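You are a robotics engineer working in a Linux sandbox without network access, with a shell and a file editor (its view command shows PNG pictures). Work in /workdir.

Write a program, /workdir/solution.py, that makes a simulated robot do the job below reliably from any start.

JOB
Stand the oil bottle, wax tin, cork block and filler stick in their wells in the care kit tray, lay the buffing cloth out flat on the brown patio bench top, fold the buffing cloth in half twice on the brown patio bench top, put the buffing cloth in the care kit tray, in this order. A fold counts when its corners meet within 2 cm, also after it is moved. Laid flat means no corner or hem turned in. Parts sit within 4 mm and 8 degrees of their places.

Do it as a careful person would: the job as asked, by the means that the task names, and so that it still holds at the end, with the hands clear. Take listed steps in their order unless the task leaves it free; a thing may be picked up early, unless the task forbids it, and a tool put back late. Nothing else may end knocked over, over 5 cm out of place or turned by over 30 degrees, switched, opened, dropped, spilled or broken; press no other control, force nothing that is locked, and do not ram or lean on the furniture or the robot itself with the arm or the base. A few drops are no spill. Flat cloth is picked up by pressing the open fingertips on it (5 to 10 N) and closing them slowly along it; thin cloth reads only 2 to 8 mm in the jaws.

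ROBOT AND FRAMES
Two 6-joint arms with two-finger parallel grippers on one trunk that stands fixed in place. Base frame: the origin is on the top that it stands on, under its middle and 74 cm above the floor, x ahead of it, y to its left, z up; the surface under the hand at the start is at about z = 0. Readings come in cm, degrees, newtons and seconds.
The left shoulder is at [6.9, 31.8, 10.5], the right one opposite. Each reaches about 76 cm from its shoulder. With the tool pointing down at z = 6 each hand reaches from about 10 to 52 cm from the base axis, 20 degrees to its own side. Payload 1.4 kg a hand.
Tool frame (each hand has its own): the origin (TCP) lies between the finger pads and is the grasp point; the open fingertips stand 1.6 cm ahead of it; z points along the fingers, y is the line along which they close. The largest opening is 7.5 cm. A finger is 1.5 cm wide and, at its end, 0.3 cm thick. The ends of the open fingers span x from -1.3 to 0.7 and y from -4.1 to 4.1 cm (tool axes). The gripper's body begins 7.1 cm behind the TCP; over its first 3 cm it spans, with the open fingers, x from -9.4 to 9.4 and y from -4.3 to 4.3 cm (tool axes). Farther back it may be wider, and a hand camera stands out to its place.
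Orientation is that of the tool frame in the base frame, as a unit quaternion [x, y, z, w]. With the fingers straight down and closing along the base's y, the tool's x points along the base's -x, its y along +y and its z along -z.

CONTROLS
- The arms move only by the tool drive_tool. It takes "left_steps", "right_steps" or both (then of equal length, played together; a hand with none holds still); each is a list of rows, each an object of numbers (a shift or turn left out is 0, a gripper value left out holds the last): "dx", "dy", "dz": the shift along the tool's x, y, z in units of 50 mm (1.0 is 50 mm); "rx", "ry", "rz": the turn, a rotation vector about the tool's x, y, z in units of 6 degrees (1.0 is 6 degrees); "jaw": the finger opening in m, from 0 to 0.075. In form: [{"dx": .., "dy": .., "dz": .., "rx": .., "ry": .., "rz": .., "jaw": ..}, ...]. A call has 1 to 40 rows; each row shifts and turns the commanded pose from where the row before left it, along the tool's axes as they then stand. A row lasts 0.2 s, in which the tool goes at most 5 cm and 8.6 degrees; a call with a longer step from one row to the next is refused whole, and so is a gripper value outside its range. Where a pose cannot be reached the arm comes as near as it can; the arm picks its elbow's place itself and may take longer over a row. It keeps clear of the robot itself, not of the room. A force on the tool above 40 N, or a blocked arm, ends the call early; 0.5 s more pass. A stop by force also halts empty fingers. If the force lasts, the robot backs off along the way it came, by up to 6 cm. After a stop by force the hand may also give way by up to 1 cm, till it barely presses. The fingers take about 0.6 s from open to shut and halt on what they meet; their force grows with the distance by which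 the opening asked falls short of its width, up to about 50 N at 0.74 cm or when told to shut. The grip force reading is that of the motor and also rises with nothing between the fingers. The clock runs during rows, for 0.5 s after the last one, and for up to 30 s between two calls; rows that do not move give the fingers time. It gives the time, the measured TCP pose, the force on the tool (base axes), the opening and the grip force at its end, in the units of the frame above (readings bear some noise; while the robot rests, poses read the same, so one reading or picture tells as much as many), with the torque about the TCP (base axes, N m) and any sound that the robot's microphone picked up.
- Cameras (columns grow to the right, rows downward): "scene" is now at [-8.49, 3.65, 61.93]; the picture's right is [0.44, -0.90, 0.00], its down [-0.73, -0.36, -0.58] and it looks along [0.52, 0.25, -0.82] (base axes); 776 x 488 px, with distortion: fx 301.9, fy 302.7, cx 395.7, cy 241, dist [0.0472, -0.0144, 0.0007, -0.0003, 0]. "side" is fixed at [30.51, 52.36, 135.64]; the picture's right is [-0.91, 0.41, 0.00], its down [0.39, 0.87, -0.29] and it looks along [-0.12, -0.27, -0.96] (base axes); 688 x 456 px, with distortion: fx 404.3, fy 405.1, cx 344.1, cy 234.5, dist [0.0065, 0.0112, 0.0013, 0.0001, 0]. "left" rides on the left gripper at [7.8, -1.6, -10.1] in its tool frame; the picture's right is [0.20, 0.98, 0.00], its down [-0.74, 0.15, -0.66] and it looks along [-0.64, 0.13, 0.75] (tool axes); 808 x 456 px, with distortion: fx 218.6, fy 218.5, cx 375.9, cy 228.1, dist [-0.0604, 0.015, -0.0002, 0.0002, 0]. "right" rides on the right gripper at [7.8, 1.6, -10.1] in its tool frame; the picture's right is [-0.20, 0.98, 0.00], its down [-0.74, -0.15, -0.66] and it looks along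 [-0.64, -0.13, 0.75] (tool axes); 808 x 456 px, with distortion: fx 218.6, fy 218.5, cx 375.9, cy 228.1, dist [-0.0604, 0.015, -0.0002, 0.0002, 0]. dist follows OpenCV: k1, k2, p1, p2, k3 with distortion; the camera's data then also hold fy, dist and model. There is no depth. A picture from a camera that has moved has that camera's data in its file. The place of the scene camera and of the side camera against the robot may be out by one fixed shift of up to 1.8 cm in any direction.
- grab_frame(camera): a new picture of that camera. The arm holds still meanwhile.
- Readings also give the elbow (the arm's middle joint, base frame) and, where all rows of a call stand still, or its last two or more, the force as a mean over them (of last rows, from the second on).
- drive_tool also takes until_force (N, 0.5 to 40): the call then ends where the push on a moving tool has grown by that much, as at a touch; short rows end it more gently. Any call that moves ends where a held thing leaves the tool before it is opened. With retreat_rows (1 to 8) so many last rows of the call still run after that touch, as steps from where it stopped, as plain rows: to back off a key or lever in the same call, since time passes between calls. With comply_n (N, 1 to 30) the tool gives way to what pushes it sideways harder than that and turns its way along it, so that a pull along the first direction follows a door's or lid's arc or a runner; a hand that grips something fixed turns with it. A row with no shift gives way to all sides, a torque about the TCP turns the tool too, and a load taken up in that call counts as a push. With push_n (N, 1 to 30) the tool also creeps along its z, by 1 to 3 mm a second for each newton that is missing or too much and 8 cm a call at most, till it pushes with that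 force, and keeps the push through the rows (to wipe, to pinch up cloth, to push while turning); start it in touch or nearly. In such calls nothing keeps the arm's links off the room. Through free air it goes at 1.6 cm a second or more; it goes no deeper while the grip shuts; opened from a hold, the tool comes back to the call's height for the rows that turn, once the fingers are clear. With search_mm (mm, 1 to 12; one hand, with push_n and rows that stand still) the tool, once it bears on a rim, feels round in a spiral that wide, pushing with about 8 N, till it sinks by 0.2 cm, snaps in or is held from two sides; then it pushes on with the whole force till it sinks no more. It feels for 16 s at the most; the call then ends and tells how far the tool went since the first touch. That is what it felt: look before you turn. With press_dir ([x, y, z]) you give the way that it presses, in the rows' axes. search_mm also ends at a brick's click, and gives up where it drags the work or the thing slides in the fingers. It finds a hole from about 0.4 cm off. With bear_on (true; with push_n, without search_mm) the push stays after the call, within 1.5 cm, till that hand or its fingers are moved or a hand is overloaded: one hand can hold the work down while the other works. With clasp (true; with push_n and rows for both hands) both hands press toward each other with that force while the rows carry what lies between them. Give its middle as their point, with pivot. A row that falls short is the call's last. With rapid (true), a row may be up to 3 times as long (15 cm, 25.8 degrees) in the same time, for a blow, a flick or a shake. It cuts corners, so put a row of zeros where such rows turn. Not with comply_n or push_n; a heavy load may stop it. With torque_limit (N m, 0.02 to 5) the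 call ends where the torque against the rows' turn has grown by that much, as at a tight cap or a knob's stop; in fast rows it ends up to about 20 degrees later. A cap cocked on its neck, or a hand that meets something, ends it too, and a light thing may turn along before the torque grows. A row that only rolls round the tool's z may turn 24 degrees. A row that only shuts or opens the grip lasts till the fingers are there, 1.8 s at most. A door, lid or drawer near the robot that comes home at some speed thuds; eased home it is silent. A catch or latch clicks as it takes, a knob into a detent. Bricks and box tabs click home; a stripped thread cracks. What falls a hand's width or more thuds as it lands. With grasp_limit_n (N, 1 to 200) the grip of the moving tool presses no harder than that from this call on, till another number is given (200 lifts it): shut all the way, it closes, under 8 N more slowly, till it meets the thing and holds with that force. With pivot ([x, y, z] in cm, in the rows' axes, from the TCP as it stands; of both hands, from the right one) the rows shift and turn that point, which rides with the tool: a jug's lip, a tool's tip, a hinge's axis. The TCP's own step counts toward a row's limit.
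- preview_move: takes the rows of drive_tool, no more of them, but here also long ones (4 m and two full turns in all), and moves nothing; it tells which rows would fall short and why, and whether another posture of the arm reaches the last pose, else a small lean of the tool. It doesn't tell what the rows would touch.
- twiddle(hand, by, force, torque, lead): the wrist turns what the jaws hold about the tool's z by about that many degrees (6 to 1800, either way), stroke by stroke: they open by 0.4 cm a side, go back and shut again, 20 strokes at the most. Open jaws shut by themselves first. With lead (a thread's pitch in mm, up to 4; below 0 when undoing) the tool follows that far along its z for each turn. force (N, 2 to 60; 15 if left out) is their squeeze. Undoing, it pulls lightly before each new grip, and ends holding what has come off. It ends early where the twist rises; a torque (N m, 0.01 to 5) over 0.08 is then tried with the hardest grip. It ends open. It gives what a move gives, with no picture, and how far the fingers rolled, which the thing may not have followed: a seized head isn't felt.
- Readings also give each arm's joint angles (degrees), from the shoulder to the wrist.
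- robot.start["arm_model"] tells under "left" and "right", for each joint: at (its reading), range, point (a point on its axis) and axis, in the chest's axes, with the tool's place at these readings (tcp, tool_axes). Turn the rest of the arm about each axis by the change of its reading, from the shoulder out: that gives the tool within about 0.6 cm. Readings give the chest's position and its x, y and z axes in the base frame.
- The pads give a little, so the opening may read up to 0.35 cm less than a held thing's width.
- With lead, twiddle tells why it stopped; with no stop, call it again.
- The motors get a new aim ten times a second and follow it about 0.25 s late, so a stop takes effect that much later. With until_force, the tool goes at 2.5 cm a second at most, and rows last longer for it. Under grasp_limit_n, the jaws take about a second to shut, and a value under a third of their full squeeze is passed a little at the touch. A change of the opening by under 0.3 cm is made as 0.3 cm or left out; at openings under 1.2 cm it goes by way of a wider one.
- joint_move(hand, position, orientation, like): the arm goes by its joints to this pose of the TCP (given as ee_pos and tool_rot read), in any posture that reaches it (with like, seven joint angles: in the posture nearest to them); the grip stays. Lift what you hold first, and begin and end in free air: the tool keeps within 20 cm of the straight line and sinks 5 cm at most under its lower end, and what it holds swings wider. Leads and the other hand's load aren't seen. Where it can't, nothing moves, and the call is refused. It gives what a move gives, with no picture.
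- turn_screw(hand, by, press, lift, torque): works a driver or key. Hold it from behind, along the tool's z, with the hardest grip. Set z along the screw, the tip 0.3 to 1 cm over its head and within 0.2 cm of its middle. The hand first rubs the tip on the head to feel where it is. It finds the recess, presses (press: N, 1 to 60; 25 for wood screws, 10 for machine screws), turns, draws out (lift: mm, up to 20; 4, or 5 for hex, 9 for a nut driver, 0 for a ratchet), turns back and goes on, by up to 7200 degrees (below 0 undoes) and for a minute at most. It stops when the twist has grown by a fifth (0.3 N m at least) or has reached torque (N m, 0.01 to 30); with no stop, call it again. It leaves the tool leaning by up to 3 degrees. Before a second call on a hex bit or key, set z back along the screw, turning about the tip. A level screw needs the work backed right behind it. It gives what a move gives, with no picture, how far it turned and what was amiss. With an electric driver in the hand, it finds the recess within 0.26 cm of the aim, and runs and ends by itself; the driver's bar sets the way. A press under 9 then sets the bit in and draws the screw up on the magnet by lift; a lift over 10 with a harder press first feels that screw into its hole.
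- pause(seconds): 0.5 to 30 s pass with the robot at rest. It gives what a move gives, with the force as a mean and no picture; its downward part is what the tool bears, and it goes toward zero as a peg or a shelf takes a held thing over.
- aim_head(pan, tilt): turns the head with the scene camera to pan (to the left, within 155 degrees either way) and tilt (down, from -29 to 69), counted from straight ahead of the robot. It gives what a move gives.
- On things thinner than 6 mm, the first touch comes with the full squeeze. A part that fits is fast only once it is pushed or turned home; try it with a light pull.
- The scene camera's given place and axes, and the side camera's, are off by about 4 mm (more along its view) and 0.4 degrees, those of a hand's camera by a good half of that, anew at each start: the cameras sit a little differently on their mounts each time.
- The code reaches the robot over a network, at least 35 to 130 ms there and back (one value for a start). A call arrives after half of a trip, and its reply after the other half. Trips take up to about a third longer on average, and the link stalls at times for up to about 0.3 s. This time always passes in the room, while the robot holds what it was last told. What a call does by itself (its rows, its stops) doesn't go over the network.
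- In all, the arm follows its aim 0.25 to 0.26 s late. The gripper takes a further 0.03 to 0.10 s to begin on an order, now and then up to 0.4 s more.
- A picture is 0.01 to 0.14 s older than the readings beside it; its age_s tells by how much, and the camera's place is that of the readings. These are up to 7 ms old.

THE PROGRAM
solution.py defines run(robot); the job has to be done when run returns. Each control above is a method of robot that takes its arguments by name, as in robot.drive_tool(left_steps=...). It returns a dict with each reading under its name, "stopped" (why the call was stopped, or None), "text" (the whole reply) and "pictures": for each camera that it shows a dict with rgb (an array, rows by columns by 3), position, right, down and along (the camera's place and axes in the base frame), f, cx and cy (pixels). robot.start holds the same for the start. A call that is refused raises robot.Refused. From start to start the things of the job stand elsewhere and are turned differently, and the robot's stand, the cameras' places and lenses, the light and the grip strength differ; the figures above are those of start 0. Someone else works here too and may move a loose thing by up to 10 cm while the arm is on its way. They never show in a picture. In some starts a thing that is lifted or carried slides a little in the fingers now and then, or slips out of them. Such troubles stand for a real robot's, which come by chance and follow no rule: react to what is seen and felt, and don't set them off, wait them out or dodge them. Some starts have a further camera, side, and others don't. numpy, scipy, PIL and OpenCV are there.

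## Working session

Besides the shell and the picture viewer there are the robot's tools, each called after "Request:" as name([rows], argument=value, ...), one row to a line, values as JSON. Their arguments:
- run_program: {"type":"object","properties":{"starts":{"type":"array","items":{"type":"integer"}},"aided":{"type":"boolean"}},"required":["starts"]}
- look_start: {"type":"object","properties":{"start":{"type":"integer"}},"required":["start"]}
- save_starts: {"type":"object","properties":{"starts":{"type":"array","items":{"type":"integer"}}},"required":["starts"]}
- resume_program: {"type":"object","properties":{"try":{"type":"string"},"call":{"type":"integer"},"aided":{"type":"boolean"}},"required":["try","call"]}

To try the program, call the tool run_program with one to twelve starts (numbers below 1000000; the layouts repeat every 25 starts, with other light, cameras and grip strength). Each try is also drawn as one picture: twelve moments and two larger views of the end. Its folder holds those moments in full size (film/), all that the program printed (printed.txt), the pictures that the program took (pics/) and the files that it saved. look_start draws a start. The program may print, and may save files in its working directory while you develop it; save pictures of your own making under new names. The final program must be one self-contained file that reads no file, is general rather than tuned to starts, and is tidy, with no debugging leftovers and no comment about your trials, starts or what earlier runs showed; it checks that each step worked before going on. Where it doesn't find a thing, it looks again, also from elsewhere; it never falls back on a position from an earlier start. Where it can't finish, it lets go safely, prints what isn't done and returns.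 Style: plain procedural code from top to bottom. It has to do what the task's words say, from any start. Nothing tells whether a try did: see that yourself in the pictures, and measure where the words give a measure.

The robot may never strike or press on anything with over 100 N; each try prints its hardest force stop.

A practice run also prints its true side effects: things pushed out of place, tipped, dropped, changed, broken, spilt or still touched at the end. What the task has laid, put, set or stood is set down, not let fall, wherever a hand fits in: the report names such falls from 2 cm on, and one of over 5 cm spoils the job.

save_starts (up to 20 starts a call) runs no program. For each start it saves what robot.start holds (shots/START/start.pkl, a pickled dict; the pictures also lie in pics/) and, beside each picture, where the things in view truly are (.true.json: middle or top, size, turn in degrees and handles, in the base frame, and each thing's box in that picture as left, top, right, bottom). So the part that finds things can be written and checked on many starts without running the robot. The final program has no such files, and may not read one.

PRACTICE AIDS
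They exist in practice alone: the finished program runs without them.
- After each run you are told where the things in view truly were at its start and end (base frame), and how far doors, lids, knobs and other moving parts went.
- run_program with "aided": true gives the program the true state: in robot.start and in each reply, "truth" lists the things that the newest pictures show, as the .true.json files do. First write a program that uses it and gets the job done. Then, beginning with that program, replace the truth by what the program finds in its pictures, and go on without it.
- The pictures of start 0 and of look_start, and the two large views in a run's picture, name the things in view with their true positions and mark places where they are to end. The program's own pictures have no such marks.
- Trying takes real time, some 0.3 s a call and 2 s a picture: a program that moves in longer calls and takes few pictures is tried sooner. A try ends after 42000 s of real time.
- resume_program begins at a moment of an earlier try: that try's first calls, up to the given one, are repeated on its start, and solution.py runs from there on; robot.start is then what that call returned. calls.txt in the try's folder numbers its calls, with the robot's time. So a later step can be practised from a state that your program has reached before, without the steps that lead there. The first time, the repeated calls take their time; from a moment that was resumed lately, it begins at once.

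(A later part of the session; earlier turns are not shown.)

```bash
cd /workdir/dev; cat src/72_pinch.py src/76_fold.py src/90_run.py
```

```text
# --------------------------------------------------------------------------- pinching the cloth


def pinch_pose(job, hand, point, yaw, room=1.2):
    """The most upright clear pose, short of a straight arm, with level fingertips on a point and the tool turned to a heading."""
    level, options = float(ground_level(job, at_height(point, 0))), []
    for pitch in range(-36, 41, 4):
        poses = [tip_pose(at_height(point, level + z), attitude(yaw, pitch)) for z in (0, 4)]
        joints = [joints_for(job, hand, pose, 6) for pose in poses]
        if all(q is not None for q in joints):
            options.append((abs(pitch - 1) + max(0, STRETCHED - joints[0][2]), poses))
    return next((poses[0] for _, poses in sorted(options, key=lambda option: option[0]) if clearance(job, hand, poses, 5).min() > room), None)


def pinch_near(job, hand, shape, target, yaw, margin, skews):
    """The cost and pose of the best pinch near a point of the outline, with both fingertips well on the cloth.

    skews gives the cost of each turn of the tool away from the heading yaw.
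    """
    points = shape.points[np.linalg.norm(shape.points - target, axis=1) < 8]
    options = []
    for skew, cost in skews.items():
        across = direction(yaw + skew + 90) * PINCH_OPENING / 2
        fits = np.min([depth_in(shape, points + side * across) for side in (-1, 0, 1)], axis=0) > margin
        if fits.any():
            point = points[np.argmin(np.linalg.norm(points - target, axis=1) + 100 * ~fits)]
            pose = pinch_pose(job, hand, point, yaw + skew)
            if pose:
                failures = sum(norm(point - spot) < 2.5 for spot in job.failed_spots)
                options.append((cost + norm(point - target) + 5 * (1 + pose[1][2, 2]) + 4 * failures, pose))
    return min(options, key=lambda option: option[0], default=(math.inf, None))


def yaw_of(pose):
    return wrap(heading(pose[1][:, 1]) - 90)


def bear_down(job, spots, forces, heights=(), shares=(0.6, 1)):
    """Bring the fingertips down at these poses through these heights and press with growing shares of these forces."""
    follow(job, {hand: [must_reach(job, hand, above(pose, z)) for z in (*heights, *[0.1] * len(shares))] for hand, pose in spots.items()},
           forces={hand: np.r_[np.zeros(len(heights)), shares] * forces[hand] for hand in spots})


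def press(job, spots, forces):
    """Settle just over these poses, then put the fingertips down and press with these forces."""
    come_to(job, {hand: above(pose, 1.6) for hand, pose in spots.items()})
    bear_down(job, spots, forces, (1.2, 0.7, 0.3, 0.1), (0.2, 0.5, 0.8, 1))


def shut_along(job, spots, force, opening, pressed=True):
    """Close the pressed fingertips slowly to an opening; should a call be stopped, press again and go on."""
    for _ in range(8):
        try:
            if not pressed:
                bear_down(job, spots, dict.fromkeys(spots, force))
            steps = 1 + int(max(width(job, hand) - opening for hand in spots) / 0.45)
            return set_jaws(job, {hand: np.linspace(width(job, hand), opening, steps + 1)[1:] if opening else [0] * 3
                                  for hand in spots}, grasp_limit_n=200)
        except Trouble:
            pressed = False


def pinch(job, spots, force=7.0, gathered=1.3):
    """Press the open fingertips on the cloth at these poses and close them along it, easing off for the last squeeze."""
    press(job, spots, dict.fromkeys(spots, force))
    shut_along(job, spots, force, gathered)
    shut_along(job, spots, 4.0, 0, False)


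def holds_cloth(job, hand):
    return 0.185 < width(job, hand) < 3


def let_go(job, hands, opening=PINCH_OPENING, rise=6.0):
    """Open the fingers and lift them off the cloth."""
    set_jaws(job, {hand: [opening] for hand in hands})
    carry(job, {hand: [tip_of(tool(job, hand)) + rise * UP] for hand in hands}, step=2)


def stroke(job, spots, shifts, jaws=None, force=3.0, rise=6.0):
    """Press the fingertips lightly on the cloth at these poses and slide them along the bench."""
    paths = {}
    for hand, pose in spots.items():
        poses = [pose] + [nearest_pose(job, hand, tip_of(pose) + at_height(share * shifts[hand], 0.1), pose[1], job.q[hand])
                          for share in np.linspace(0.2, 1, 5)]
        last = np.argmin(np.r_[clearance(job, hand, poses[1:], PINCH_OPENING + 0.5), 0] > 0.9)
        paths[hand] = [must_reach(job, hand, poses[min(k, last)]) for k in range(1, 6)]
    follow(job, paths, jaws, dict.fromkeys(paths, [force] * 5))
    carry(job, {hand: [tip_of(tool(job, hand)) + rise * UP] for hand in spots}, step=2)


def hover(job, shape, spots, opening):
    """Take the hands over poses on the cloth, and let their cameras correct their aim by its shape, if that is given."""
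    travel(job, {hand: above(pose, 4) for hand, pose in spots.items()}, dict.fromkeys(spots, opening))
    if shape:
        note(job, job.robot.pause(seconds=0.5))
        for hand in spots:
            aim_by_cloth(job, hand, shape)


def take(job, shape, spots, aim=True):
    """Pinch the cloth at these poses; a hand that comes up empty tries again a little further in."""
    job.failed_spots += [tip_of(pose)[:2] for pose in spots.values()]
    hover(job, shape if aim else None, spots, PINCH_OPENING)
    for attempt in range(1, 4):
        pinch(job, spots)
        spots = {hand: (pose[0] + at_height(0.6 * unit(shape.middle - tip_of(pose)[:2]), 0), pose[1])
                 for hand, pose in spots.items() if not holds_cloth(job, hand)}
        if not spots:
            return
        let_go(job, spots, PINCH_OPENING + 0.4 * attempt, 3.5)
    raise Trouble("the fingers don't get hold of the cloth")


def landing_pose(job, hand, point, yaw):
    """A clear pose with level fingertips on a point, turned from this heading by as little as the arm needs."""
    for turn in sorted(range(-112, 113, 8), key=abs):
        pose = pinch_pose(job, hand, point, yaw + turn, 1.5)
        if pose:
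            return pose
    raise Trouble(f"the {hand} hand can't get down at {np.round(point, 1)}")


def lay_start(landing, way, height, swing=0.0):
    """Where the fingertips wait before they lay the cloth along a way that ends at the landing pose."""
    return tip_of(landing) + at_height(swing * unit(way) - way, height + swing / 4)


def draw_down(job, landings, way, height, swing=0.0, profile=SWOOP):
    """Draw the hanging cloth down along the bench; a swing back first makes its lower edge land further behind."""
    shares, levels = np.array(profile)
    curve = np.c_[np.outer(shares - 1, way), np.maximum(levels * height, 1.5)]
    lengths = np.r_[0, np.cumsum(np.linalg.norm(np.diff(curve, axis=0), axis=1))]
    marks = np.r_[np.arange(0 if swing else 2, lengths[-1] - 4, 3.9), lengths[-1] - np.array([3.5, 1.6, 0.5, 0])]
    offsets = [at_height(share * swing * unit(way) - way, height + swing / 4) for share in (0.62, 0.24) if swing]
    offsets += list(np.array([np.interp(marks, lengths, values) for values in curve.T]).T)
    paths = {}
    for hand, landing in landings.items():
        start, paths[hand] = tool(job, hand), [job.q[hand]]
        for offset, share in zip(offsets, np.clip((np.arange(len(offsets)) - 1) / (len(offsets) - 4), 0, 1)):
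            pose = nearest_pose(job, hand, tip_of(landing) + offset, blend(start, landing, share)[1], paths[hand][-1])
            paths[hand].append(must_reach(job, hand, pose))
    follow(job, {hand: path[1:] for hand, path in paths.items()})


def put_cloth_down(job):
    """After a mishap, lower what the hands may still hold, beside the tray or where they are, and get them clear."""
    for _ in range(4):
        tips = {hand: tip_of(tool(job, hand)) for hand in HANDS}
        high = {hand: tip for hand, tip in tips.items() if width(job, hand) < 3 and tip[2] > 6}
        try:
            if high:
                middle = np.mean(list(high.values()), axis=0)
                shift = at_height((36, -20) if len(high) == 2 or "right" in high else (30, left_lane(job) - 8), middle[2]) - middle
                shift *= middle[1] < 40
                carry(job, {hand: [tip + shift, at_height(tip + shift, 4)] for hand, tip in high.items()},
                      {hand: attitude(bearing(hand, tip + shift), 20) for hand, tip in high.items()})
            low = [hand for hand in HANDS if width(job, hand) < 3 or tip_of(tool(job, hand))[2] < 3]
            return let_go(job, low) if low else None
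        except Trouble:
            pass
    set_jaws(job, {hand: [PINCH_OPENING] for hand in HANDS})
# --------------------------------------------------------------------------- folding and stowing the cloth


def facing_side(shape, angle):
    """The middle of a four-sided shape's side that faces most nearly a heading, that of the side opposite, and
    the heading which the first one faces."""
    corners = four_sides(shape).corners
    middles = (corners + np.roll(corners, -1, 0)) / 2
    side = np.argmax([unit(middles[k] - middles[k - 2]) @ direction(angle) for k in range(4)])
    return middles[side], middles[side - 2], heading(middles[side] - middles[side - 2])


def centre_on(job, shape, spots, line, opening):
    """Hover over poses on a line across the cloth; gives them shifted to where it reaches equally far on both sides."""
    hover(job, shape, spots, opening)
    centred = {}
    for hand, (position, axes) in spots.items():
        left, right = cloth_reach(job, hand, line)
        across = at_height(direction(line + 90), 0)
        shift = (tip_of(tool(job, hand)) - tip_of(spots[hand])) @ across + (left - right) / 2
        job.trace("  centre", hand, round(left, 1), round(right, 1), round(shift, 1))
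        centred[hand] = position + across * shift * (abs(shift) < 1.2 and abs(left + right - CLOTH_SIDE) < 2), axes
    job.hook("centred")
    return centred


def take_loops(job, spots):
    """Gather both layers of the halved cloth into a loop in each hand.

    That takes wide jaws, pressed hard. At the open side it takes two goes, with the left hand holding up the ridge between them.
    """
    left, right = ({hand: spots[hand]} for hand in HANDS)
    press(job, spots, dict.fromkeys(HANDS, 20.0))
    shut_along(job, spots, 20.0, 3.0)
    follow(job, {hand: [must_reach(job, hand, above(pose, z)) for z in (0.1, 0.3, 0.5, 0.6, 0.6)] for hand, pose in spots.items()})
    shut_along(job, {"left": above(left["left"], 0.5)}, 0.0, 0)
    follow(job, {"right": [must_reach(job, "right", above(right["right"], z)) for z in (0.1, 0.4, 1.0, 1.4)]})
    set_jaws(job, {"right": [WIDE_OPENING]})
    carry(job, {"left": [at_height(tip_of(left["left"]), LOOP_DEPTH)]}, step=1)
    pinch(job, right, 20.0, 1.6)


def check_halves(job, line):
    """The cloth has to slope down from the fingers equally far on both sides of a line."""
    note(job, job.robot.pause(seconds=0.5))
    reach = np.array([cloth_reach(job, hand, line) for hand in HANDS])
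    job.trace("  tent", reach.round(1).tolist())
    job.hook("tent")
    if np.abs(reach[:, 0] - reach[:, 1]).max() > 1.9:
        raise Trouble("the cloth isn't held by its middle")


def drape(job, spots, line, lane, leans, sag=0.0):
    """Lift the cloth by the line between two pinches till its halves hang together beyond the bench's edge, and draw it in.

    The tools lean to the right, by the second of the leans at the edge; the right hand keeps lower by sag.
    """
    first, apart = tip_of(spots["left"])[:2], norm((tip_of(spots["left"]) - tip_of(spots["right"]))[:2])
    start, edge, (lean, steep) = np.array([46.0, lane]), job.edge, leans

    def move(stops):
        routes = {hand: [] for hand in HANDS}
        for (point, z, share, tilt), hand in itertools.product(stops, HANDS):
            angle = line + share * (-89 - line)
            leaning = rot(at_height(tilt * direction(angle), 0))
            tip = at_height(point, z) + (hand == "right") * (at_height((apart + 0.3 + 0.7 * share) * direction(angle), 0) - sag * leaning[:, 2])
            routes[hand].append(nearest_pose(job, hand, tip, leaning @ rot_z(angle - line) @ spots[hand][1], job.q[hand]))
        follow(job, joint_paths(job, routes, 2))

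    if not all(holds_cloth(job, hand) for hand in HANDS):
        raise Trouble("the fingers don't get hold of the cloth's middle")
    move([(first, 7 + sag / 2, 0, 0)])
    check_halves(job, line)
    move([(first + way * (start - first), z, share, share * lean) for way, z, share in ((0, 11, 0.2), (0.1, 15, 0.5), (0.3, 19, 0.8), (1, 20, 1))])
    move([((edge + 1.5, lane), 20, 1, steep)])
    note(job, job.robot.pause(seconds=1))
    job.hook("hang")
    move([((x, lane), z, 1, tilt) for x, z, tilt in ((edge + 1.5, 11, steep), (edge - 4, 10, steep), (edge - 21, 9, lean), (29, 4.5 + sag / 2, lean))])
    set_jaws(job, dict.fromkeys(HANDS, [PINCH_OPENING]))
    carry(job, {hand: [tip_of(tool(job, hand)) + (0, side, 5), tip_of(tool(job, hand)) + (3, 4 * side, 9)]
                for hand, side in zip(HANDS, (1, -1))}, step=2)


def see_fold(job, length, excess=2.2, gap=2.5):
    """Look at the folded cloth, which has to be a rectangle of that length, without layers that stand out."""
    shape = see_cloth(job)
    job.hook("fold", shape)
    quad = four_sides(shape)
    off = np.sort(quad.sides) - (FOLDED_SIDE, FOLDED_SIDE, length, length)
    if off.min() < -3 or off.max() > excess or quad.gaps.max() > gap:
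        raise Trouble("the fold has come out askew")
    return shape


def fold_once(job, shape):
    """Fold the flat cloth by the middles of its side hems; the fold ends up towards the robot."""
    for _ in range(4):
        left, right, angle = facing_side(shape, 90)
        line = angle - 180
        spots = {"left": pinch_pose(job, "left", left + 1.6 * direction(line), line),
                 "right": pinch_pose(job, "right", right - 1.6 * direction(line), angle)}
        if all(spots.values()):
            break
        way = np.array([job.edge - 24, left_lane(job) - 15]) - shape.middle
        slide(job, shape.middle, shape.middle + way + unit(way), -wrap(angle, 90),
              {hand: 9 * unit(way) + side * 9 * direction(angle) for hand, side in zip(HANDS, (1, -1))}, 0, 4.0)
        shape = see_cloth(job)
        job.hook("moved", shape)
    else:
        raise Trouble("the cloth is out of reach")
    spots = centre_on(job, shape, spots, line, RIDGE_OPENING)
    # Bearing down draws the far-stretched left arm back a little.
    spots["left"] = nudge(spots["left"], (0.45, 0, 0, 0, 0, 0))
    pinch(job, spots)
    drape(job, spots, line, left_lane(job), (30, 30))
    return see_fold(job, CLOTH_SIDE + 0.7)


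def slide(job, start, goal, turn, touches, opening, force):
    """Press fingertips on the cloth at these offsets from a point, and slide that to a goal with a turn.

    The hands draw apart a little on the way, which keeps the cloth taut.
    """
    def pose(hand, yaw, pitch, share, z=0.1):
        point = start + share * (goal - start) + rot_z(share * turn)[:2, :2] @ touches[hand] * (1 + 0.12 * share ** 0.7)
        axes = attitude(yaw + (share - 0.5) * turn)
        return nearest_pose(job, hand, at_height(point, z), rot(-pitch * rot_z(bearing(hand, point))[:, 1]) @ axes)

    def options(hand):
        for offset, pitch in itertools.product(range(-60, 61, 30), (0, 20)):
            yaw = bearing(hand, tip_of(pose(hand, 0, 0, 0.5))) + offset
            poses = [pose(hand, yaw, pitch, share) for share in (0, 0.5, 1)]
            twist = max(abs(wrap(yaw_of(p) - yaw - share * turn)) for p, share in zip(poses, (-0.5, 0, 0.5)))
            merit = min(3, clearance(job, hand, poses, opening + 1).min()) - twist / 8 - pitch / 60 - abs(offset) / 600
            yield SimpleNamespace(hand=hand, merit=merit, stance=(hand, yaw, pitch), joints=[must_reach(job, hand, p) for p in poses])

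    def merit(choice):
        return sum(option.merit for option in choice) + min(
            4, *(arm_gap(job, {**job.q, **{option.hand: option.joints[k] for option in choice}}) for k in range(3)))

    stances = {option.hand: option.stance for option in max(itertools.product(*map(options, touches)), key=merit)}
    shares = eased(max(3, norm(goal - start) + 0.22 * abs(turn)) / 1.5 + 1)
    travel(job, {hand: pose(*stance, 0, 3.5) for hand, stance in stances.items()}, dict.fromkeys(stances, opening))
    press(job, {hand: pose(*stance, 0) for hand, stance in stances.items()}, dict.fromkeys(stances, force))
    follow(job, {hand: [must_reach(job, hand, pose(*stance, share)) for share in shares] for hand, stance in stances.items()},
           forces=dict.fromkeys(stances, [force] * len(shares)))
    carry(job, {hand: [tip_of(tool(job, hand)) + 6 * UP] for hand in stances}, step=2)


def fold_again(job, shape):
    """Turn the halved cloth till both hands can get at its middle, and fold it there."""
    fold, hems, angle = facing_side(shape, 180)
    for _ in range(3):
        if abs(wrap(angle - 115)) < 7:
            break
        slide(job, (fold + hems) / 2, np.array([37.0, -21.0]), 1.05 * wrap(115 - angle),
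              {hand: 3 * direction(angle) + 12 * direction(angle + side) for hand, side in zip(HANDS, (-90, 90))}, 0, 5.0)
        shape = see_fold(job, CLOTH_SIDE + 0.7)
        fold, hems, angle = facing_side(shape, 125)
    line = wrap(angle - 180)
    spots = {"left": tip_pose(at_height(fold + 1.4 * direction(line), 0), attitude(line, 30)),
             "right": tip_pose(at_height(hems - 2.0 * direction(line), 0.4), attitude(line, -39))}
    # Bearing down hard shifts the hands a little towards the robot.
    spots = {hand: nudge(pose, (*0.25 * direction(line + 90), 0, 0, 0, 0)) for hand, pose in centre_on(job, shape, spots, line, WIDE_OPENING).items()}
    take_loops(job, spots)
    job.hook("shut")
    drape(job, spots, line, -13.0, (40, 60), LOOP_DEPTH)
    return see_fold(job, FOLDED_SIDE, 5.1, 3.0)


def fold_cloth(job):
    """Lay the cloth flat and fold it twice; a fold that goes wrong is begun again from the flat cloth."""
    job.edge, job.on_cloth = bench_edge(job), True
    for _ in range(5):
        shape = lay_flat(job)
        try:
            return fold_again(job, fold_once(job, shape))
        except Trouble as trouble:
            job.trace("TROUBLE", trouble)
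            problem = trouble
            put_cloth_down(job)
    raise Trouble(problem)


def pinch_fold(job, hand, point, angle):
    """Pinch a fold that faces a heading: one finger stays put on the cloth while the other scoops the fold up."""
    def pose(opening, z=0.1):
        tip = point - (3.2 - opening / 2) * direction(angle)
        return nearest_pose(job, hand, at_height(tip, z + ground_level(job, at_height(tip, 0))), attitude(angle - 90))

    travel(job, {hand: pose(RIDGE_OPENING, 4)}, {hand: RIDGE_OPENING})
    press(job, {hand: pose(RIDGE_OPENING, 0)}, {hand: 7.0})
    for _ in range(6):
        openings = np.linspace(width(job, hand), 1.3, 2 + int(max(0, width(job, hand) - 1.3) / 0.45))[1:]
        try:
            follow(job, {hand: [must_reach(job, hand, pose(opening)) for opening in openings]}, {hand: openings}, {hand: [7.0] * len(openings)})
            break
        except Trouble:
            pass
    shut_along(job, {hand: pose(0.6, 0)}, 5.0, 0, False)
    if not holds_cloth(job, hand):
        raise Trouble("the fingers don't get hold of the folded cloth")


def stow(job, shape):
    """Turn the folded cloth's last fold towards the tray, and draw it by that fold over the wall into the bay."""
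    angle, problem = 180.0, "it doesn't stay in the bay"
    for _ in range(8):
        try:
            if shape is None:
                park(job)
                view = look_towards(job, job.tray[0] - (0, 10, 0))
                view.hidden = cv2.dilate(yellowness(view), np.ones((7, 7))) > 0.5
                follow_tray(job, view)
                shape = cloth_shape(job, view, 1.0) or see_cloth(job)
                job.hook("stow", shape)
            bay = compose(job.tray, (at_height(BAY_CENTRE, 0), np.eye(3)))
            if np.all(np.abs(place_points(invert(bay), np.c_[shape.outline, np.zeros(len(shape.outline))])[:, :2]) < np.add(BAY_HALF, 0.3)):
                return
            fold, hems, angle = facing_side(shape, angle)
            x, y, _ = place_points(invert(bay), at_height(fold, 0))
            wall, shape = -TRAY_HALF[1], None
            turn = wrap(heading(bay[1][:, 1]) - angle)
            if y < wall and (abs(turn) > 15 or abs(x) > 4 or y > wall - 2.5):
                slide(job, (fold + hems) / 2, place_points(bay, (0, wall - 13, 0))[:2], 1.12 * turn, {"right": np.zeros(2)}, 7.5, 6.0)
                angle += turn
                continue
            pinch_fold(job, "left", fold, angle)
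            route = [(x, y - 2, 3.5)] + [(0, along, 7) for along in (wall - 1, wall + 8, 5) if along > y] + [(0, 8, 3)]
            carry(job, {"left": place_points(bay, route)}, {"left": bay[1] @ DOWN}, 2)
            let_go(job, ["left"], 3.5)
        except Trouble as trouble:
            job.trace("TROUBLE", trouble)
            problem, shape = trouble, None
            let_go(job, [hand for hand in HANDS if tip_of(tool(job, hand))[2] < 10] or ["left"], 3.5)
    raise Trouble(problem)
# --------------------------------------------------------------------------- the job


def run(robot):
    job = begin(robot)
    undone = [f"stand the {part.name} in its well" for part in PARTS] + ["lay out and fold the cloth", "put the cloth in the tray"]
    try:
        rise_clear(job)
        calibrate(job)
        for part in PARTS:
            stand_in_well(job, part)
            undone.pop(0)
        shape = fold_cloth(job)
        undone.pop(0)
        stow(job, shape)
        undone.pop(0)
        park(job)
    except Trouble as trouble:
        print(f"Stopped: {trouble}. Not done: {'; '.join(undone)}.")
```

```bash
cd /workdir/dev; cat src/00_head.py src/40_motion.py
```

```text
"""Stock the care kit tray: stand four parts in their wells, then flatten, fold and stow the cloth.

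Lengths are in cm and angles in degrees, in the robot's base frame unless said otherwise.
"""
import itertools
import math
import re
from types import SimpleNamespace

import cv2
import numpy as np
from scipy.optimize import least_squares
from scipy.spatial.transform import Rotation

HANDS = ("left", "right")
UP = np.array([0.0, 0.0, 1.0])
DOWN = np.diag([-1.0, 1.0, -1.0])

# The arms: pan, shoulder, elbow, wrist pitch, wrist side and roll.
ARM_BASE = {"left": np.array([6.0, 30.0, 10.5]), "right": np.array([6.0, -30.0, 10.5])}
SHOULDER_OUT, UPPER_ARM, WRIST_LINK = 2.0, 26.4, 7.4
FOREARM = np.array([24.5, 0.0, 6.0])
TOOL_OFFSET = np.array([4.4, 0.0, 16.63])
FINGERTIP = np.array([0.1, 0.0, 1.6])
JOINT_LOW = np.array([-148.0, -88.0, -68.0, -178.0, -88.0, -118.0])
JOINT_HIGH = np.array([148.0, 118.0, 57.0, -2.0, 88.0, 118.0])
STRETCHED = -46.0
FRICTION_LAG = np.array([0.37, 1.12, 0.86, 0.78, 0.7, 0.74])
STIFFNESS = np.array([80.0, 80.0, 80.0, 10.0, 10.0, 10.0])
# How far out an arm may be: its joints' zeros, its base's place, and its camera's place and aim.
ERROR_SPREAD = np.array([1.5, 1.5, 2.0, 2.5, 2.5, 4.0] + [2.0] * 3 + [0.15] * 3 + [0.3] * 3)
# Tool poses from which a hand's camera sees the tray: offset from the tray, pitch, side tilt and roll.
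CALIBRATION_VIEWS = {
    "left": (((0, 4, 20), 22, 0, 0), ((12, -4, 19), 27, 0, 0), ((8, 8, 19), 22, 0, -40),
             ((-2, -12, 20), 25, 0, 50), ((-6, 0, 18), 15, 20, 0)),
    "right": (((0, -14, 22), 35, 0, 0), ((-10, -14, 20), 22, 0, 0), ((-12, -8, 22), 30, 0, -40),
              ((6, -20, 20), 27, 0, 50), ((6, -24, 24), 35, 30, 40)),
}

# The tray, in its own frame: the origin is under its middle, x points to the rack with the wells.
TRAY_HALF, TRAY_HEIGHT, TRAY_FLOOR, RACK_TOP = (16.5, 12.8), 3.6, 0.6, 2.3
BAY_CENTRE, BAY_HALF = np.array([-3.93, 0.0]), (11.94, 12.17)
RACK_CENTRE, RACK_HALF = np.array([12.2, 0.0]), (3.67, 12.17)
TRAY_WALLS = (((-16.19, 0), (0.31, 12.8)), ((8.27, 0), (0.26, 12.8)), ((16.19, 0), (0.31, 12.8)),
              ((0, -12.49), (16.5, 0.31)), ((0, 12.49), (16.5, 0.31)))

# Colours against the bench's, as logarithms (brightness when lit from above, red over green, green over blue),
# and how loosely they hold: steel mirrors what is round it.
AMBER, BROWN, BLACK = (-0.1, 0.2, 0.3, 1), (-0.1, 0.02, 0.13, 1), (-0.35, -0.25, -0.25, 1)
STEEL, YELLOW, CORK = (0.15, -0.22, -0.12, 2.2), (0.31, -0.07, 0.7, 1), (0.25, -0.03, 0.11, 1)
GREY, GREEN, ORANGE = (0.5, -0.19, -0.17, 1), (0.1, -0.3, -0.16, 1), (0.24, 0.02, 0.16, 1)
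SHADE = np.array([-0.75, 0.07, 0.06])
# The parts in the order of the job. A size is a radius or two half sides; grip is how far above the foot
# the fingers end; sure is the score from which a sighting counts.
# A profile runs from the foot to the top's middle: share of the size, height, colour from there on.
PARTS = (
    SimpleNamespace(name="oil bottle", size=(1.95,), height=10.4, grip=4.0, sure=0.95, well=(2.08,), seat=np.array([12.28, -8.85]),
                    profile=((1, 0, BROWN), (1, 7.25, AMBER), (0.59, 8.55, BLACK), (0.59, 10.4, BLACK), (0, 10.4, None))),
    SimpleNamespace(name="wax tin", size=(2.7,), height=3.8, grip=2.05, sure=1.0, well=(2.83,), seat=np.array([12.28, -2.23]),
                    profile=((1, 0, STEEL), (1, 3.8, None), (0.91, 3.8, YELLOW), (0, 3.8, None))),
    SimpleNamespace(name="cork block", size=(2.8, 1.8), height=3.8, grip=2.05, sure=1.25, well=(2.95, 1.95), seat=np.array([12.28, 5.02]),
                    profile=((1, 0, CORK), (1, 3.8, CORK), (0, 3.8, None))),
    SimpleNamespace(name="filler stick", size=(0.9,), height=6.8, grip=4.3, sure=1.05, well=(1.03,), seat=np.array([12.28, 9.84]),
                    profile=((1, 0, GREY), (1, 2.0, GREEN), (1, 4.35, ORANGE), (1, 6.8, ORANGE), (0, 6.8, None))),
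)
GRIP_FORCE, GRIP_SLACK, RELEASE_SLACK = 40.0, 2.4, 1.0
CLOTH_SIDE, FOLDED_SIDE, PINCH_OPENING, RIDGE_OPENING, WIDE_OPENING = 35.0, 17.5, 4.0, 4.4, 7.4
# How much is missing at a corner that is bent up, or tucked under; the shear that the second fold takes out again.
BENT_GAP, TUCKED_GAP, WANTED_SHEAR = 1.3, 2.9, 0.25
LOOP_DEPTH = 2.2
# How hanging cloth is brought down, in shares of the way and of the height: onto the bench, or over its edge.
SWOOP = (0, 0.11, 0.4, 0.69, 0.89, 0.99, 1), (1, 0.91, 0.74, 0.54, 0.3, 0.1, 0)
DRAG = (0, 0, 0.14, 0.55, 0.84, 1), (1, 0.33, 0.32, 0.26, 0.08, 0)
# --------------------------------------------------------------------------- moving


class Trouble(Exception):
    """A step didn't go as planned; its text says how."""


def read_pose(reading, hand):
    return np.array(reading[hand + "_ee_pos"], float), Rotation.from_quat(reading[hand + "_tool_rot"]).as_matrix()


def note(job, reading):
    """Keep the readings of a reply."""
    job.reading = reading
    for hand, side in zip(HANDS, (-1, 1)):
        j = reading[hand + "_joint angles"]
        job.q[hand] = np.array([side * j[0], j[1], j[3] - 90, j[4] - 90, -side * (j[5] - 90), -side * j[6]])


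def tool(job, hand):
    return true_pose(job, hand, job.q[hand])


def width(job, hand):
    return job.reading[hand + "_width"]


def reachable(job, hand, pose):
    return joints_for(job, hand, pose) is not None


def row_between(a, b):
    shift, turn = a[1].T @ (b[0] - a[0]) / 5, rotvec(a[1].T @ b[1]) / 6
    return dict(zip(("dx", "dy", "dz", "rx", "ry", "rz"), np.r_[shift, turn].round(6).tolist()))


def steps_between(a, b, step, turn):
    return max(norm(b[0] - a[0]) / step, norm(rotvec(a[1].T @ b[1])) / turn)


def drive(job, rows, **options):
    """Play rows; gives why the call was stopped or fell short, and then the arms are commanded to where they are."""
    try:
        note(job, job.robot.drive_tool(**{hand + "_steps": steps for hand, steps in rows.items()}, **options))
    except job.robot.Refused as refusal:
        raise Trouble(refusal)
    problem = job.reading["stopped"] or next((line for line in job.reading["text"].splitlines() if "out of reach" in line), None)
    if problem:
        job.command.update({hand: read_pose(job.reading, hand) for hand in (HANDS if job.reading["stopped"] else rows)})
    return problem


def send(job, commands, jaws=None, **options):
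    """Play equally long lists of commanded poses, splitting the steps that are too long for a row.

    jaws gives a hand's opening, or a list of openings for its steps. Cloth that shifts between the fingers
    stops a call as a lost thing does; then the rest is played on.
    """
    count, openings = len(next(iter(commands.values()))), {hand: np.atleast_1d(opening) for hand, opening in (jaws or {}).items()}
    poses, hands, done, stops = {hand: commands.get(hand, [job.command[hand]] * count) for hand in HANDS}, list(commands), 0, 0
    while done < count:
        rows, steps, last = {hand: [] for hand in hands}, [], dict(job.command)
        for k in range(done, count):
            pieces = 1 + int(max(steps_between(last[hand], poses[hand][k], 4.8, 8.3) for hand in hands))
            if len(steps) + pieces > 40 and steps:
                break
            steps += [k] * pieces
            for hand in hands:
                between = [blend(last[hand], poses[hand][k], piece / pieces) for piece in range(pieces + 1)]
                rows[hand] += [row_between(a, b) for a, b in zip(between, between[1:])]
                last[hand] = poses[hand][k]
                if hand in openings and (k < len(openings[hand]) or stops and k == done):
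                    rows[hand][-pieces]["jaw"] = min(float(openings[hand][min(k, len(openings[hand]) - 1)]), 7.5) / 100
        previous, job.command, done = job.command, last, steps[-1] + 1
        try:
            problem = drive(job, rows, **options)
        except Trouble:
            job.command = previous
            raise
        if problem:
            row = re.search(r"row (\d+).*held thing left", problem)
            if not row or not job.on_cloth or stops > 8:
                raise Trouble(problem)
            hands, done, stops = HANDS, steps[min(int(row[1]), len(steps)) - 1], stops + 1


def give(hand, q, force):
    """How far the soft joints give way when the fingertips bear down with a force."""
    tips = [tip_of(forward(hand, q + 0.1 * step))[2] for step in np.r_[np.zeros((1, 6)), np.eye(6)]]
    return np.degrees(force * np.degrees((np.array(tips[1:]) - tips[0]) / 0.1) / 100 / STIFFNESS)


def keeps_apart(job, paths):
    """Whether the arms keep their berth along these paths, or at least come no nearer than they are."""
    least = min(job.berth, arm_gap(job, job.q) - 0.3)
    return all(arm_gap(job, {**job.q, **dict(zip(paths, step))}) > least for step in zip(*paths.values()))


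def follow(job, paths, jaws=None, forces=None, **options):
    """Take the joints through equally long paths, each command leading by the joint's friction.

    forces tells for each hand and step how hard the fingertips are to bear down.
    """
    if not keeps_apart(job, paths):
        raise Trouble("the arms would meet")
    commands = {}
    for hand, path in paths.items():
        previous, commanded = job.q[hand], inverse(hand, job.command[hand])
        lead = 0 if commanded is None else np.clip(commanded - previous, -FRICTION_LAG, FRICTION_LAG)
        commands[hand] = []
        for k, q in enumerate(path):
            aim = q - give(hand, q, forces[hand][k]) if forces else q
            moves = np.abs(aim - previous) > 0.04
            lead, previous = np.where(moves, np.sign(aim - previous) * FRICTION_LAG, lead), np.where(moves, aim, previous)
            commands[hand].append(forward(hand, aim + lead))
    send(job, commands, jaws, **options)


def learn_drift(job, hand, q, share=0.25):
    """After a free move to these joint angles, correct what the arm is believed to be commanded to."""
    wanted, reached = forward(hand, q), forward(hand, job.q[hand])
    miss = np.r_[reached[0] - wanted[0], rotvec(reached[1] @ wanted[1].T)]
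    job.command[hand] = nudge(job.command[hand], miss * max(share, 0.8 * (norm(miss[:3]) > 0.6)))
    return norm(miss[:3])


def eased(length):
    """Shares of a way of so many full steps, with shorter steps at both ends."""
    speeds = np.r_[0.35, 0.7, np.ones(max(0, math.ceil(length - 1.8))), 0.6, 0.3] if length > 1 else np.ones(2)
    return np.cumsum(speeds) / speeds.sum()


def must_reach(job, hand, pose):
    q = joints_for(job, hand, pose, -8)
    if q is None:
        raise Trouble(f"the {hand} hand can't reach {pose[0].round(1)}")
    return np.clip(q, JOINT_LOW, JOINT_HIGH)


def glide(job, routes, step=2.5, jaws=None):
    """Move the hands in straight lines through their routes' poses, in step with each other."""
    routes = {hand: [tool(job, hand), *route] for hand, route in routes.items()}
    legs = np.max([[steps_between(a, b, step, 6) + 1e-6 for a, b in zip(route, route[1:])] for route in routes.values()], axis=0)
    marks = np.interp(eased(legs.sum()) * legs.sum(), np.r_[0, np.cumsum(legs)], np.arange(len(legs) + 1))
    places = [(min(int(mark), len(legs) - 1), mark) for mark in marks]
    follow(job, {hand: [must_reach(job, hand, blend(route[leg], route[leg + 1], mark - leg)) for leg, mark in places]
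                 for hand, route in routes.items()}, jaws)


def joint_paths(job, routes, step=3.5):
    """Paths that turn each joint evenly from one pose of a route to the next, in step with each other."""
    stops = {hand: np.array([job.q[hand], *(must_reach(job, hand, pose) for pose in route)]) for hand, route in routes.items()}
    legs = 1e-6
    for hand, qs in stops.items():
        poses = [[forward(hand, q) for q in np.linspace(a, b, 5)] for a, b in zip(qs, qs[1:])]
        legs = np.maximum(legs, [4 * max(steps_between(a, b, step, 7) for a, b in zip(leg, leg[1:])) for leg in poses])
    marks = eased(legs.sum()) * legs.sum()
    return {hand: np.array([np.interp(marks, np.r_[0, np.cumsum(legs)], joint) for joint in qs.T]).T
            for hand, qs in stops.items()}


def raised(job, hand, pose, height):
    """The pose lifted straight up till the fingertips are at least at that height."""
    tip = tip_of(pose)
    return pose if tip[2] >= height else nearest_pose(job, hand, at_height(tip, height), pose[1], joints_for(job, hand, pose))


def spare_room(job, hand, path, opening):
    """By how much a path clears everything beyond the berth that is wanted; that is less near its two ends."""
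    poses = [true_pose(job, hand, q) for q in (job.q[hand], *path)]
    tips, room = np.array([tip_of(pose) for pose in poses]), clearance(job, hand, poses, opening)
    spare = []
    for values, wanted in ((room, 2.5), (tips[:, 2], 6.0)):
        allowed = [values[end] - 0.3 + 0.4 * np.linalg.norm(tips[:, :2] - tips[end, :2], axis=1) for end in (0, -1)]
        spare.append((values - np.minimum(wanted, np.min(allowed, axis=0))).min())
    return min(spare)


def travel(job, goals, jaws=None):
    """Take the hands to their goals through free air, going as high as it takes to clear everything."""
    options = []
    for height in (0, 8, 10.5, 13, 16, 20, 25, 30):
        paths = joint_paths(job, {hand: [raised(job, hand, pose, height * share) for pose, share in (
            (tool(job, hand), 0.5), (tool(job, hand), 1), (goal, 1), (goal, 0.5), (goal, 0))] for hand, goal in goals.items()})
        options.append((min(spare_room(job, hand, path, max(width(job, hand), (jaws or {}).get(hand, 0)))
                            for hand, path in paths.items()), paths))
        if options[-1][0] >= 0:
            break
    spare, paths = max(options, key=lambda option: option[0])
    if spare < -1.2:
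        raise Trouble("there is no free way for the hand")
    if len(goals) == 2 and not keeps_apart(job, paths):
        for hand in HANDS if keeps_apart(job, {"left": paths["left"]}) else HANDS[::-1]:
            travel(job, {hand: goals[hand]}, jaws and {hand: jaws[hand]})
        return
    follow(job, paths, jaws)
    if max(learn_drift(job, hand, path[-1]) for hand, path in paths.items()) > 3.5:
        raise Trouble("a hand didn't get to its place")


def carry(job, routes, axes=None, step=2.5):
    """Move the fingertips in straight lines through points, the tools keeping as near as they can to these axes."""
    poses = {hand: [] for hand in routes}
    for hand, route in routes.items():
        start, q = tool(job, hand), job.q[hand]
        points = np.array([tip_of(start), *route], float)
        for along in np.arange(1, 3 * len(route) + 1) / 3:
            tip = np.array([np.interp(along, np.arange(len(points)), values) for values in points.T])
            wanted = blend(start, (start[0], axes[hand]), min(1.0, along / min(2, len(route))))[1] if axes else start[1]
            poses[hand].append(nearest_pose(job, hand, tip, wanted, q))
            q = must_reach(job, hand, poses[hand][-1])
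    follow(job, joint_paths(job, poses, step))


def come_to(job, goals, step=1.5):
    """Go straight to poses nearby, let the arms settle and learn how far they fall short."""
    glide(job, {hand: [pose] for hand, pose in goals.items()}, step)
    note(job, job.robot.pause(seconds=0.5))
    for hand, pose in goals.items():
        learn_drift(job, hand, must_reach(job, hand, pose), 0.5)


def set_jaws(job, openings, **options):
    """Open or shut the fingers of still hands through these lists of openings."""
    send(job, {hand: [job.command[hand]] * len(steps) for hand, steps in openings.items()}, openings, **options)


def bearing(hand, point):
    return heading(point[:2] - ARM_BASE[hand][:2])


def within_reach(job, hand, pose, margin=4.0):
    """The pose, with the tool tipped outward by as little as it takes for the arm to get there."""
    axis = -rot_z(bearing(hand, pose[0]))[:, 1]
    for tip in np.arange(0, 100, 1.5):
        tipped = pose[0], rot(axis * tip) @ pose[1]
        if joints_for(job, hand, tipped, margin) is not None:
            return tipped
    raise Trouble(f"the {hand} hand can't reach {pose[0].round(1)}")


def nearest_pose(job, hand, tip, axes, q=None):
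    """The pose with the fingertips at a point whose axes come as near to these as the arm allows without going straight."""
    exact = joints_for(job, hand, tip_pose(tip, axes), 7)
    if exact is not None and exact[2] > STRETCHED:
        return tip_pose(tip, axes)
    low, high = joint_low(tip[2] + 1.6) + 7, JOINT_HIGH - 7
    q = np.array([bearing(hand, tip), 20, -10, -60, 0, 0]) if q is None else np.clip(q, low + 0.1, high - 0.1)

    def misfit(q):
        pose = true_pose(job, hand, q)
        out = (pose[0] - pose[1] @ TOOL_OFFSET - ARM_BASE[hand])[:2] @ direction(q[0])
        return np.r_[(tip_of(pose) - tip) * 60, rotvec(pose[1] @ axes.T), 30 * max(0, 5 - out), 2 * max(0, STRETCHED - q[2])]

    pose = true_pose(job, hand, least_squares(misfit, q, bounds=(low, high), max_nfev=40, ftol=1e-4).x)
    if norm(tip_of(pose) - tip) > 0.5:
        raise Trouble(f"the {hand} hand can't reach {np.round(tip, 1)}")
    return pose


def easy_pose(job, hand, point, roll=0.0, pitch=0.0):
    """The tool at a point, tipped outward by that pitch or as much more as it takes to get there."""
    point = np.asarray(point, float)
    return within_reach(job, hand, (point, rot_z(bearing(hand, point)) @ rot_y(-pitch) @ rot_z(roll) @ DOWN))


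def rest_pose(job, hand, angle=None):
    """Raised and turned outward, clear of the work and of the scene camera's view of it."""
    angle = (55 if hand == "left" else -70) if angle is None else angle
    return easy_pose(job, hand, at_height(ARM_BASE[hand][:2] + 30 * direction(angle), 24), pitch=30)


def park(job, hands=HANDS):
    away = {hand: rest_pose(job, hand) for hand in hands if norm(rest_pose(job, hand)[0] - tool(job, hand)[0]) > 3}
    if away:
        travel(job, away)
```

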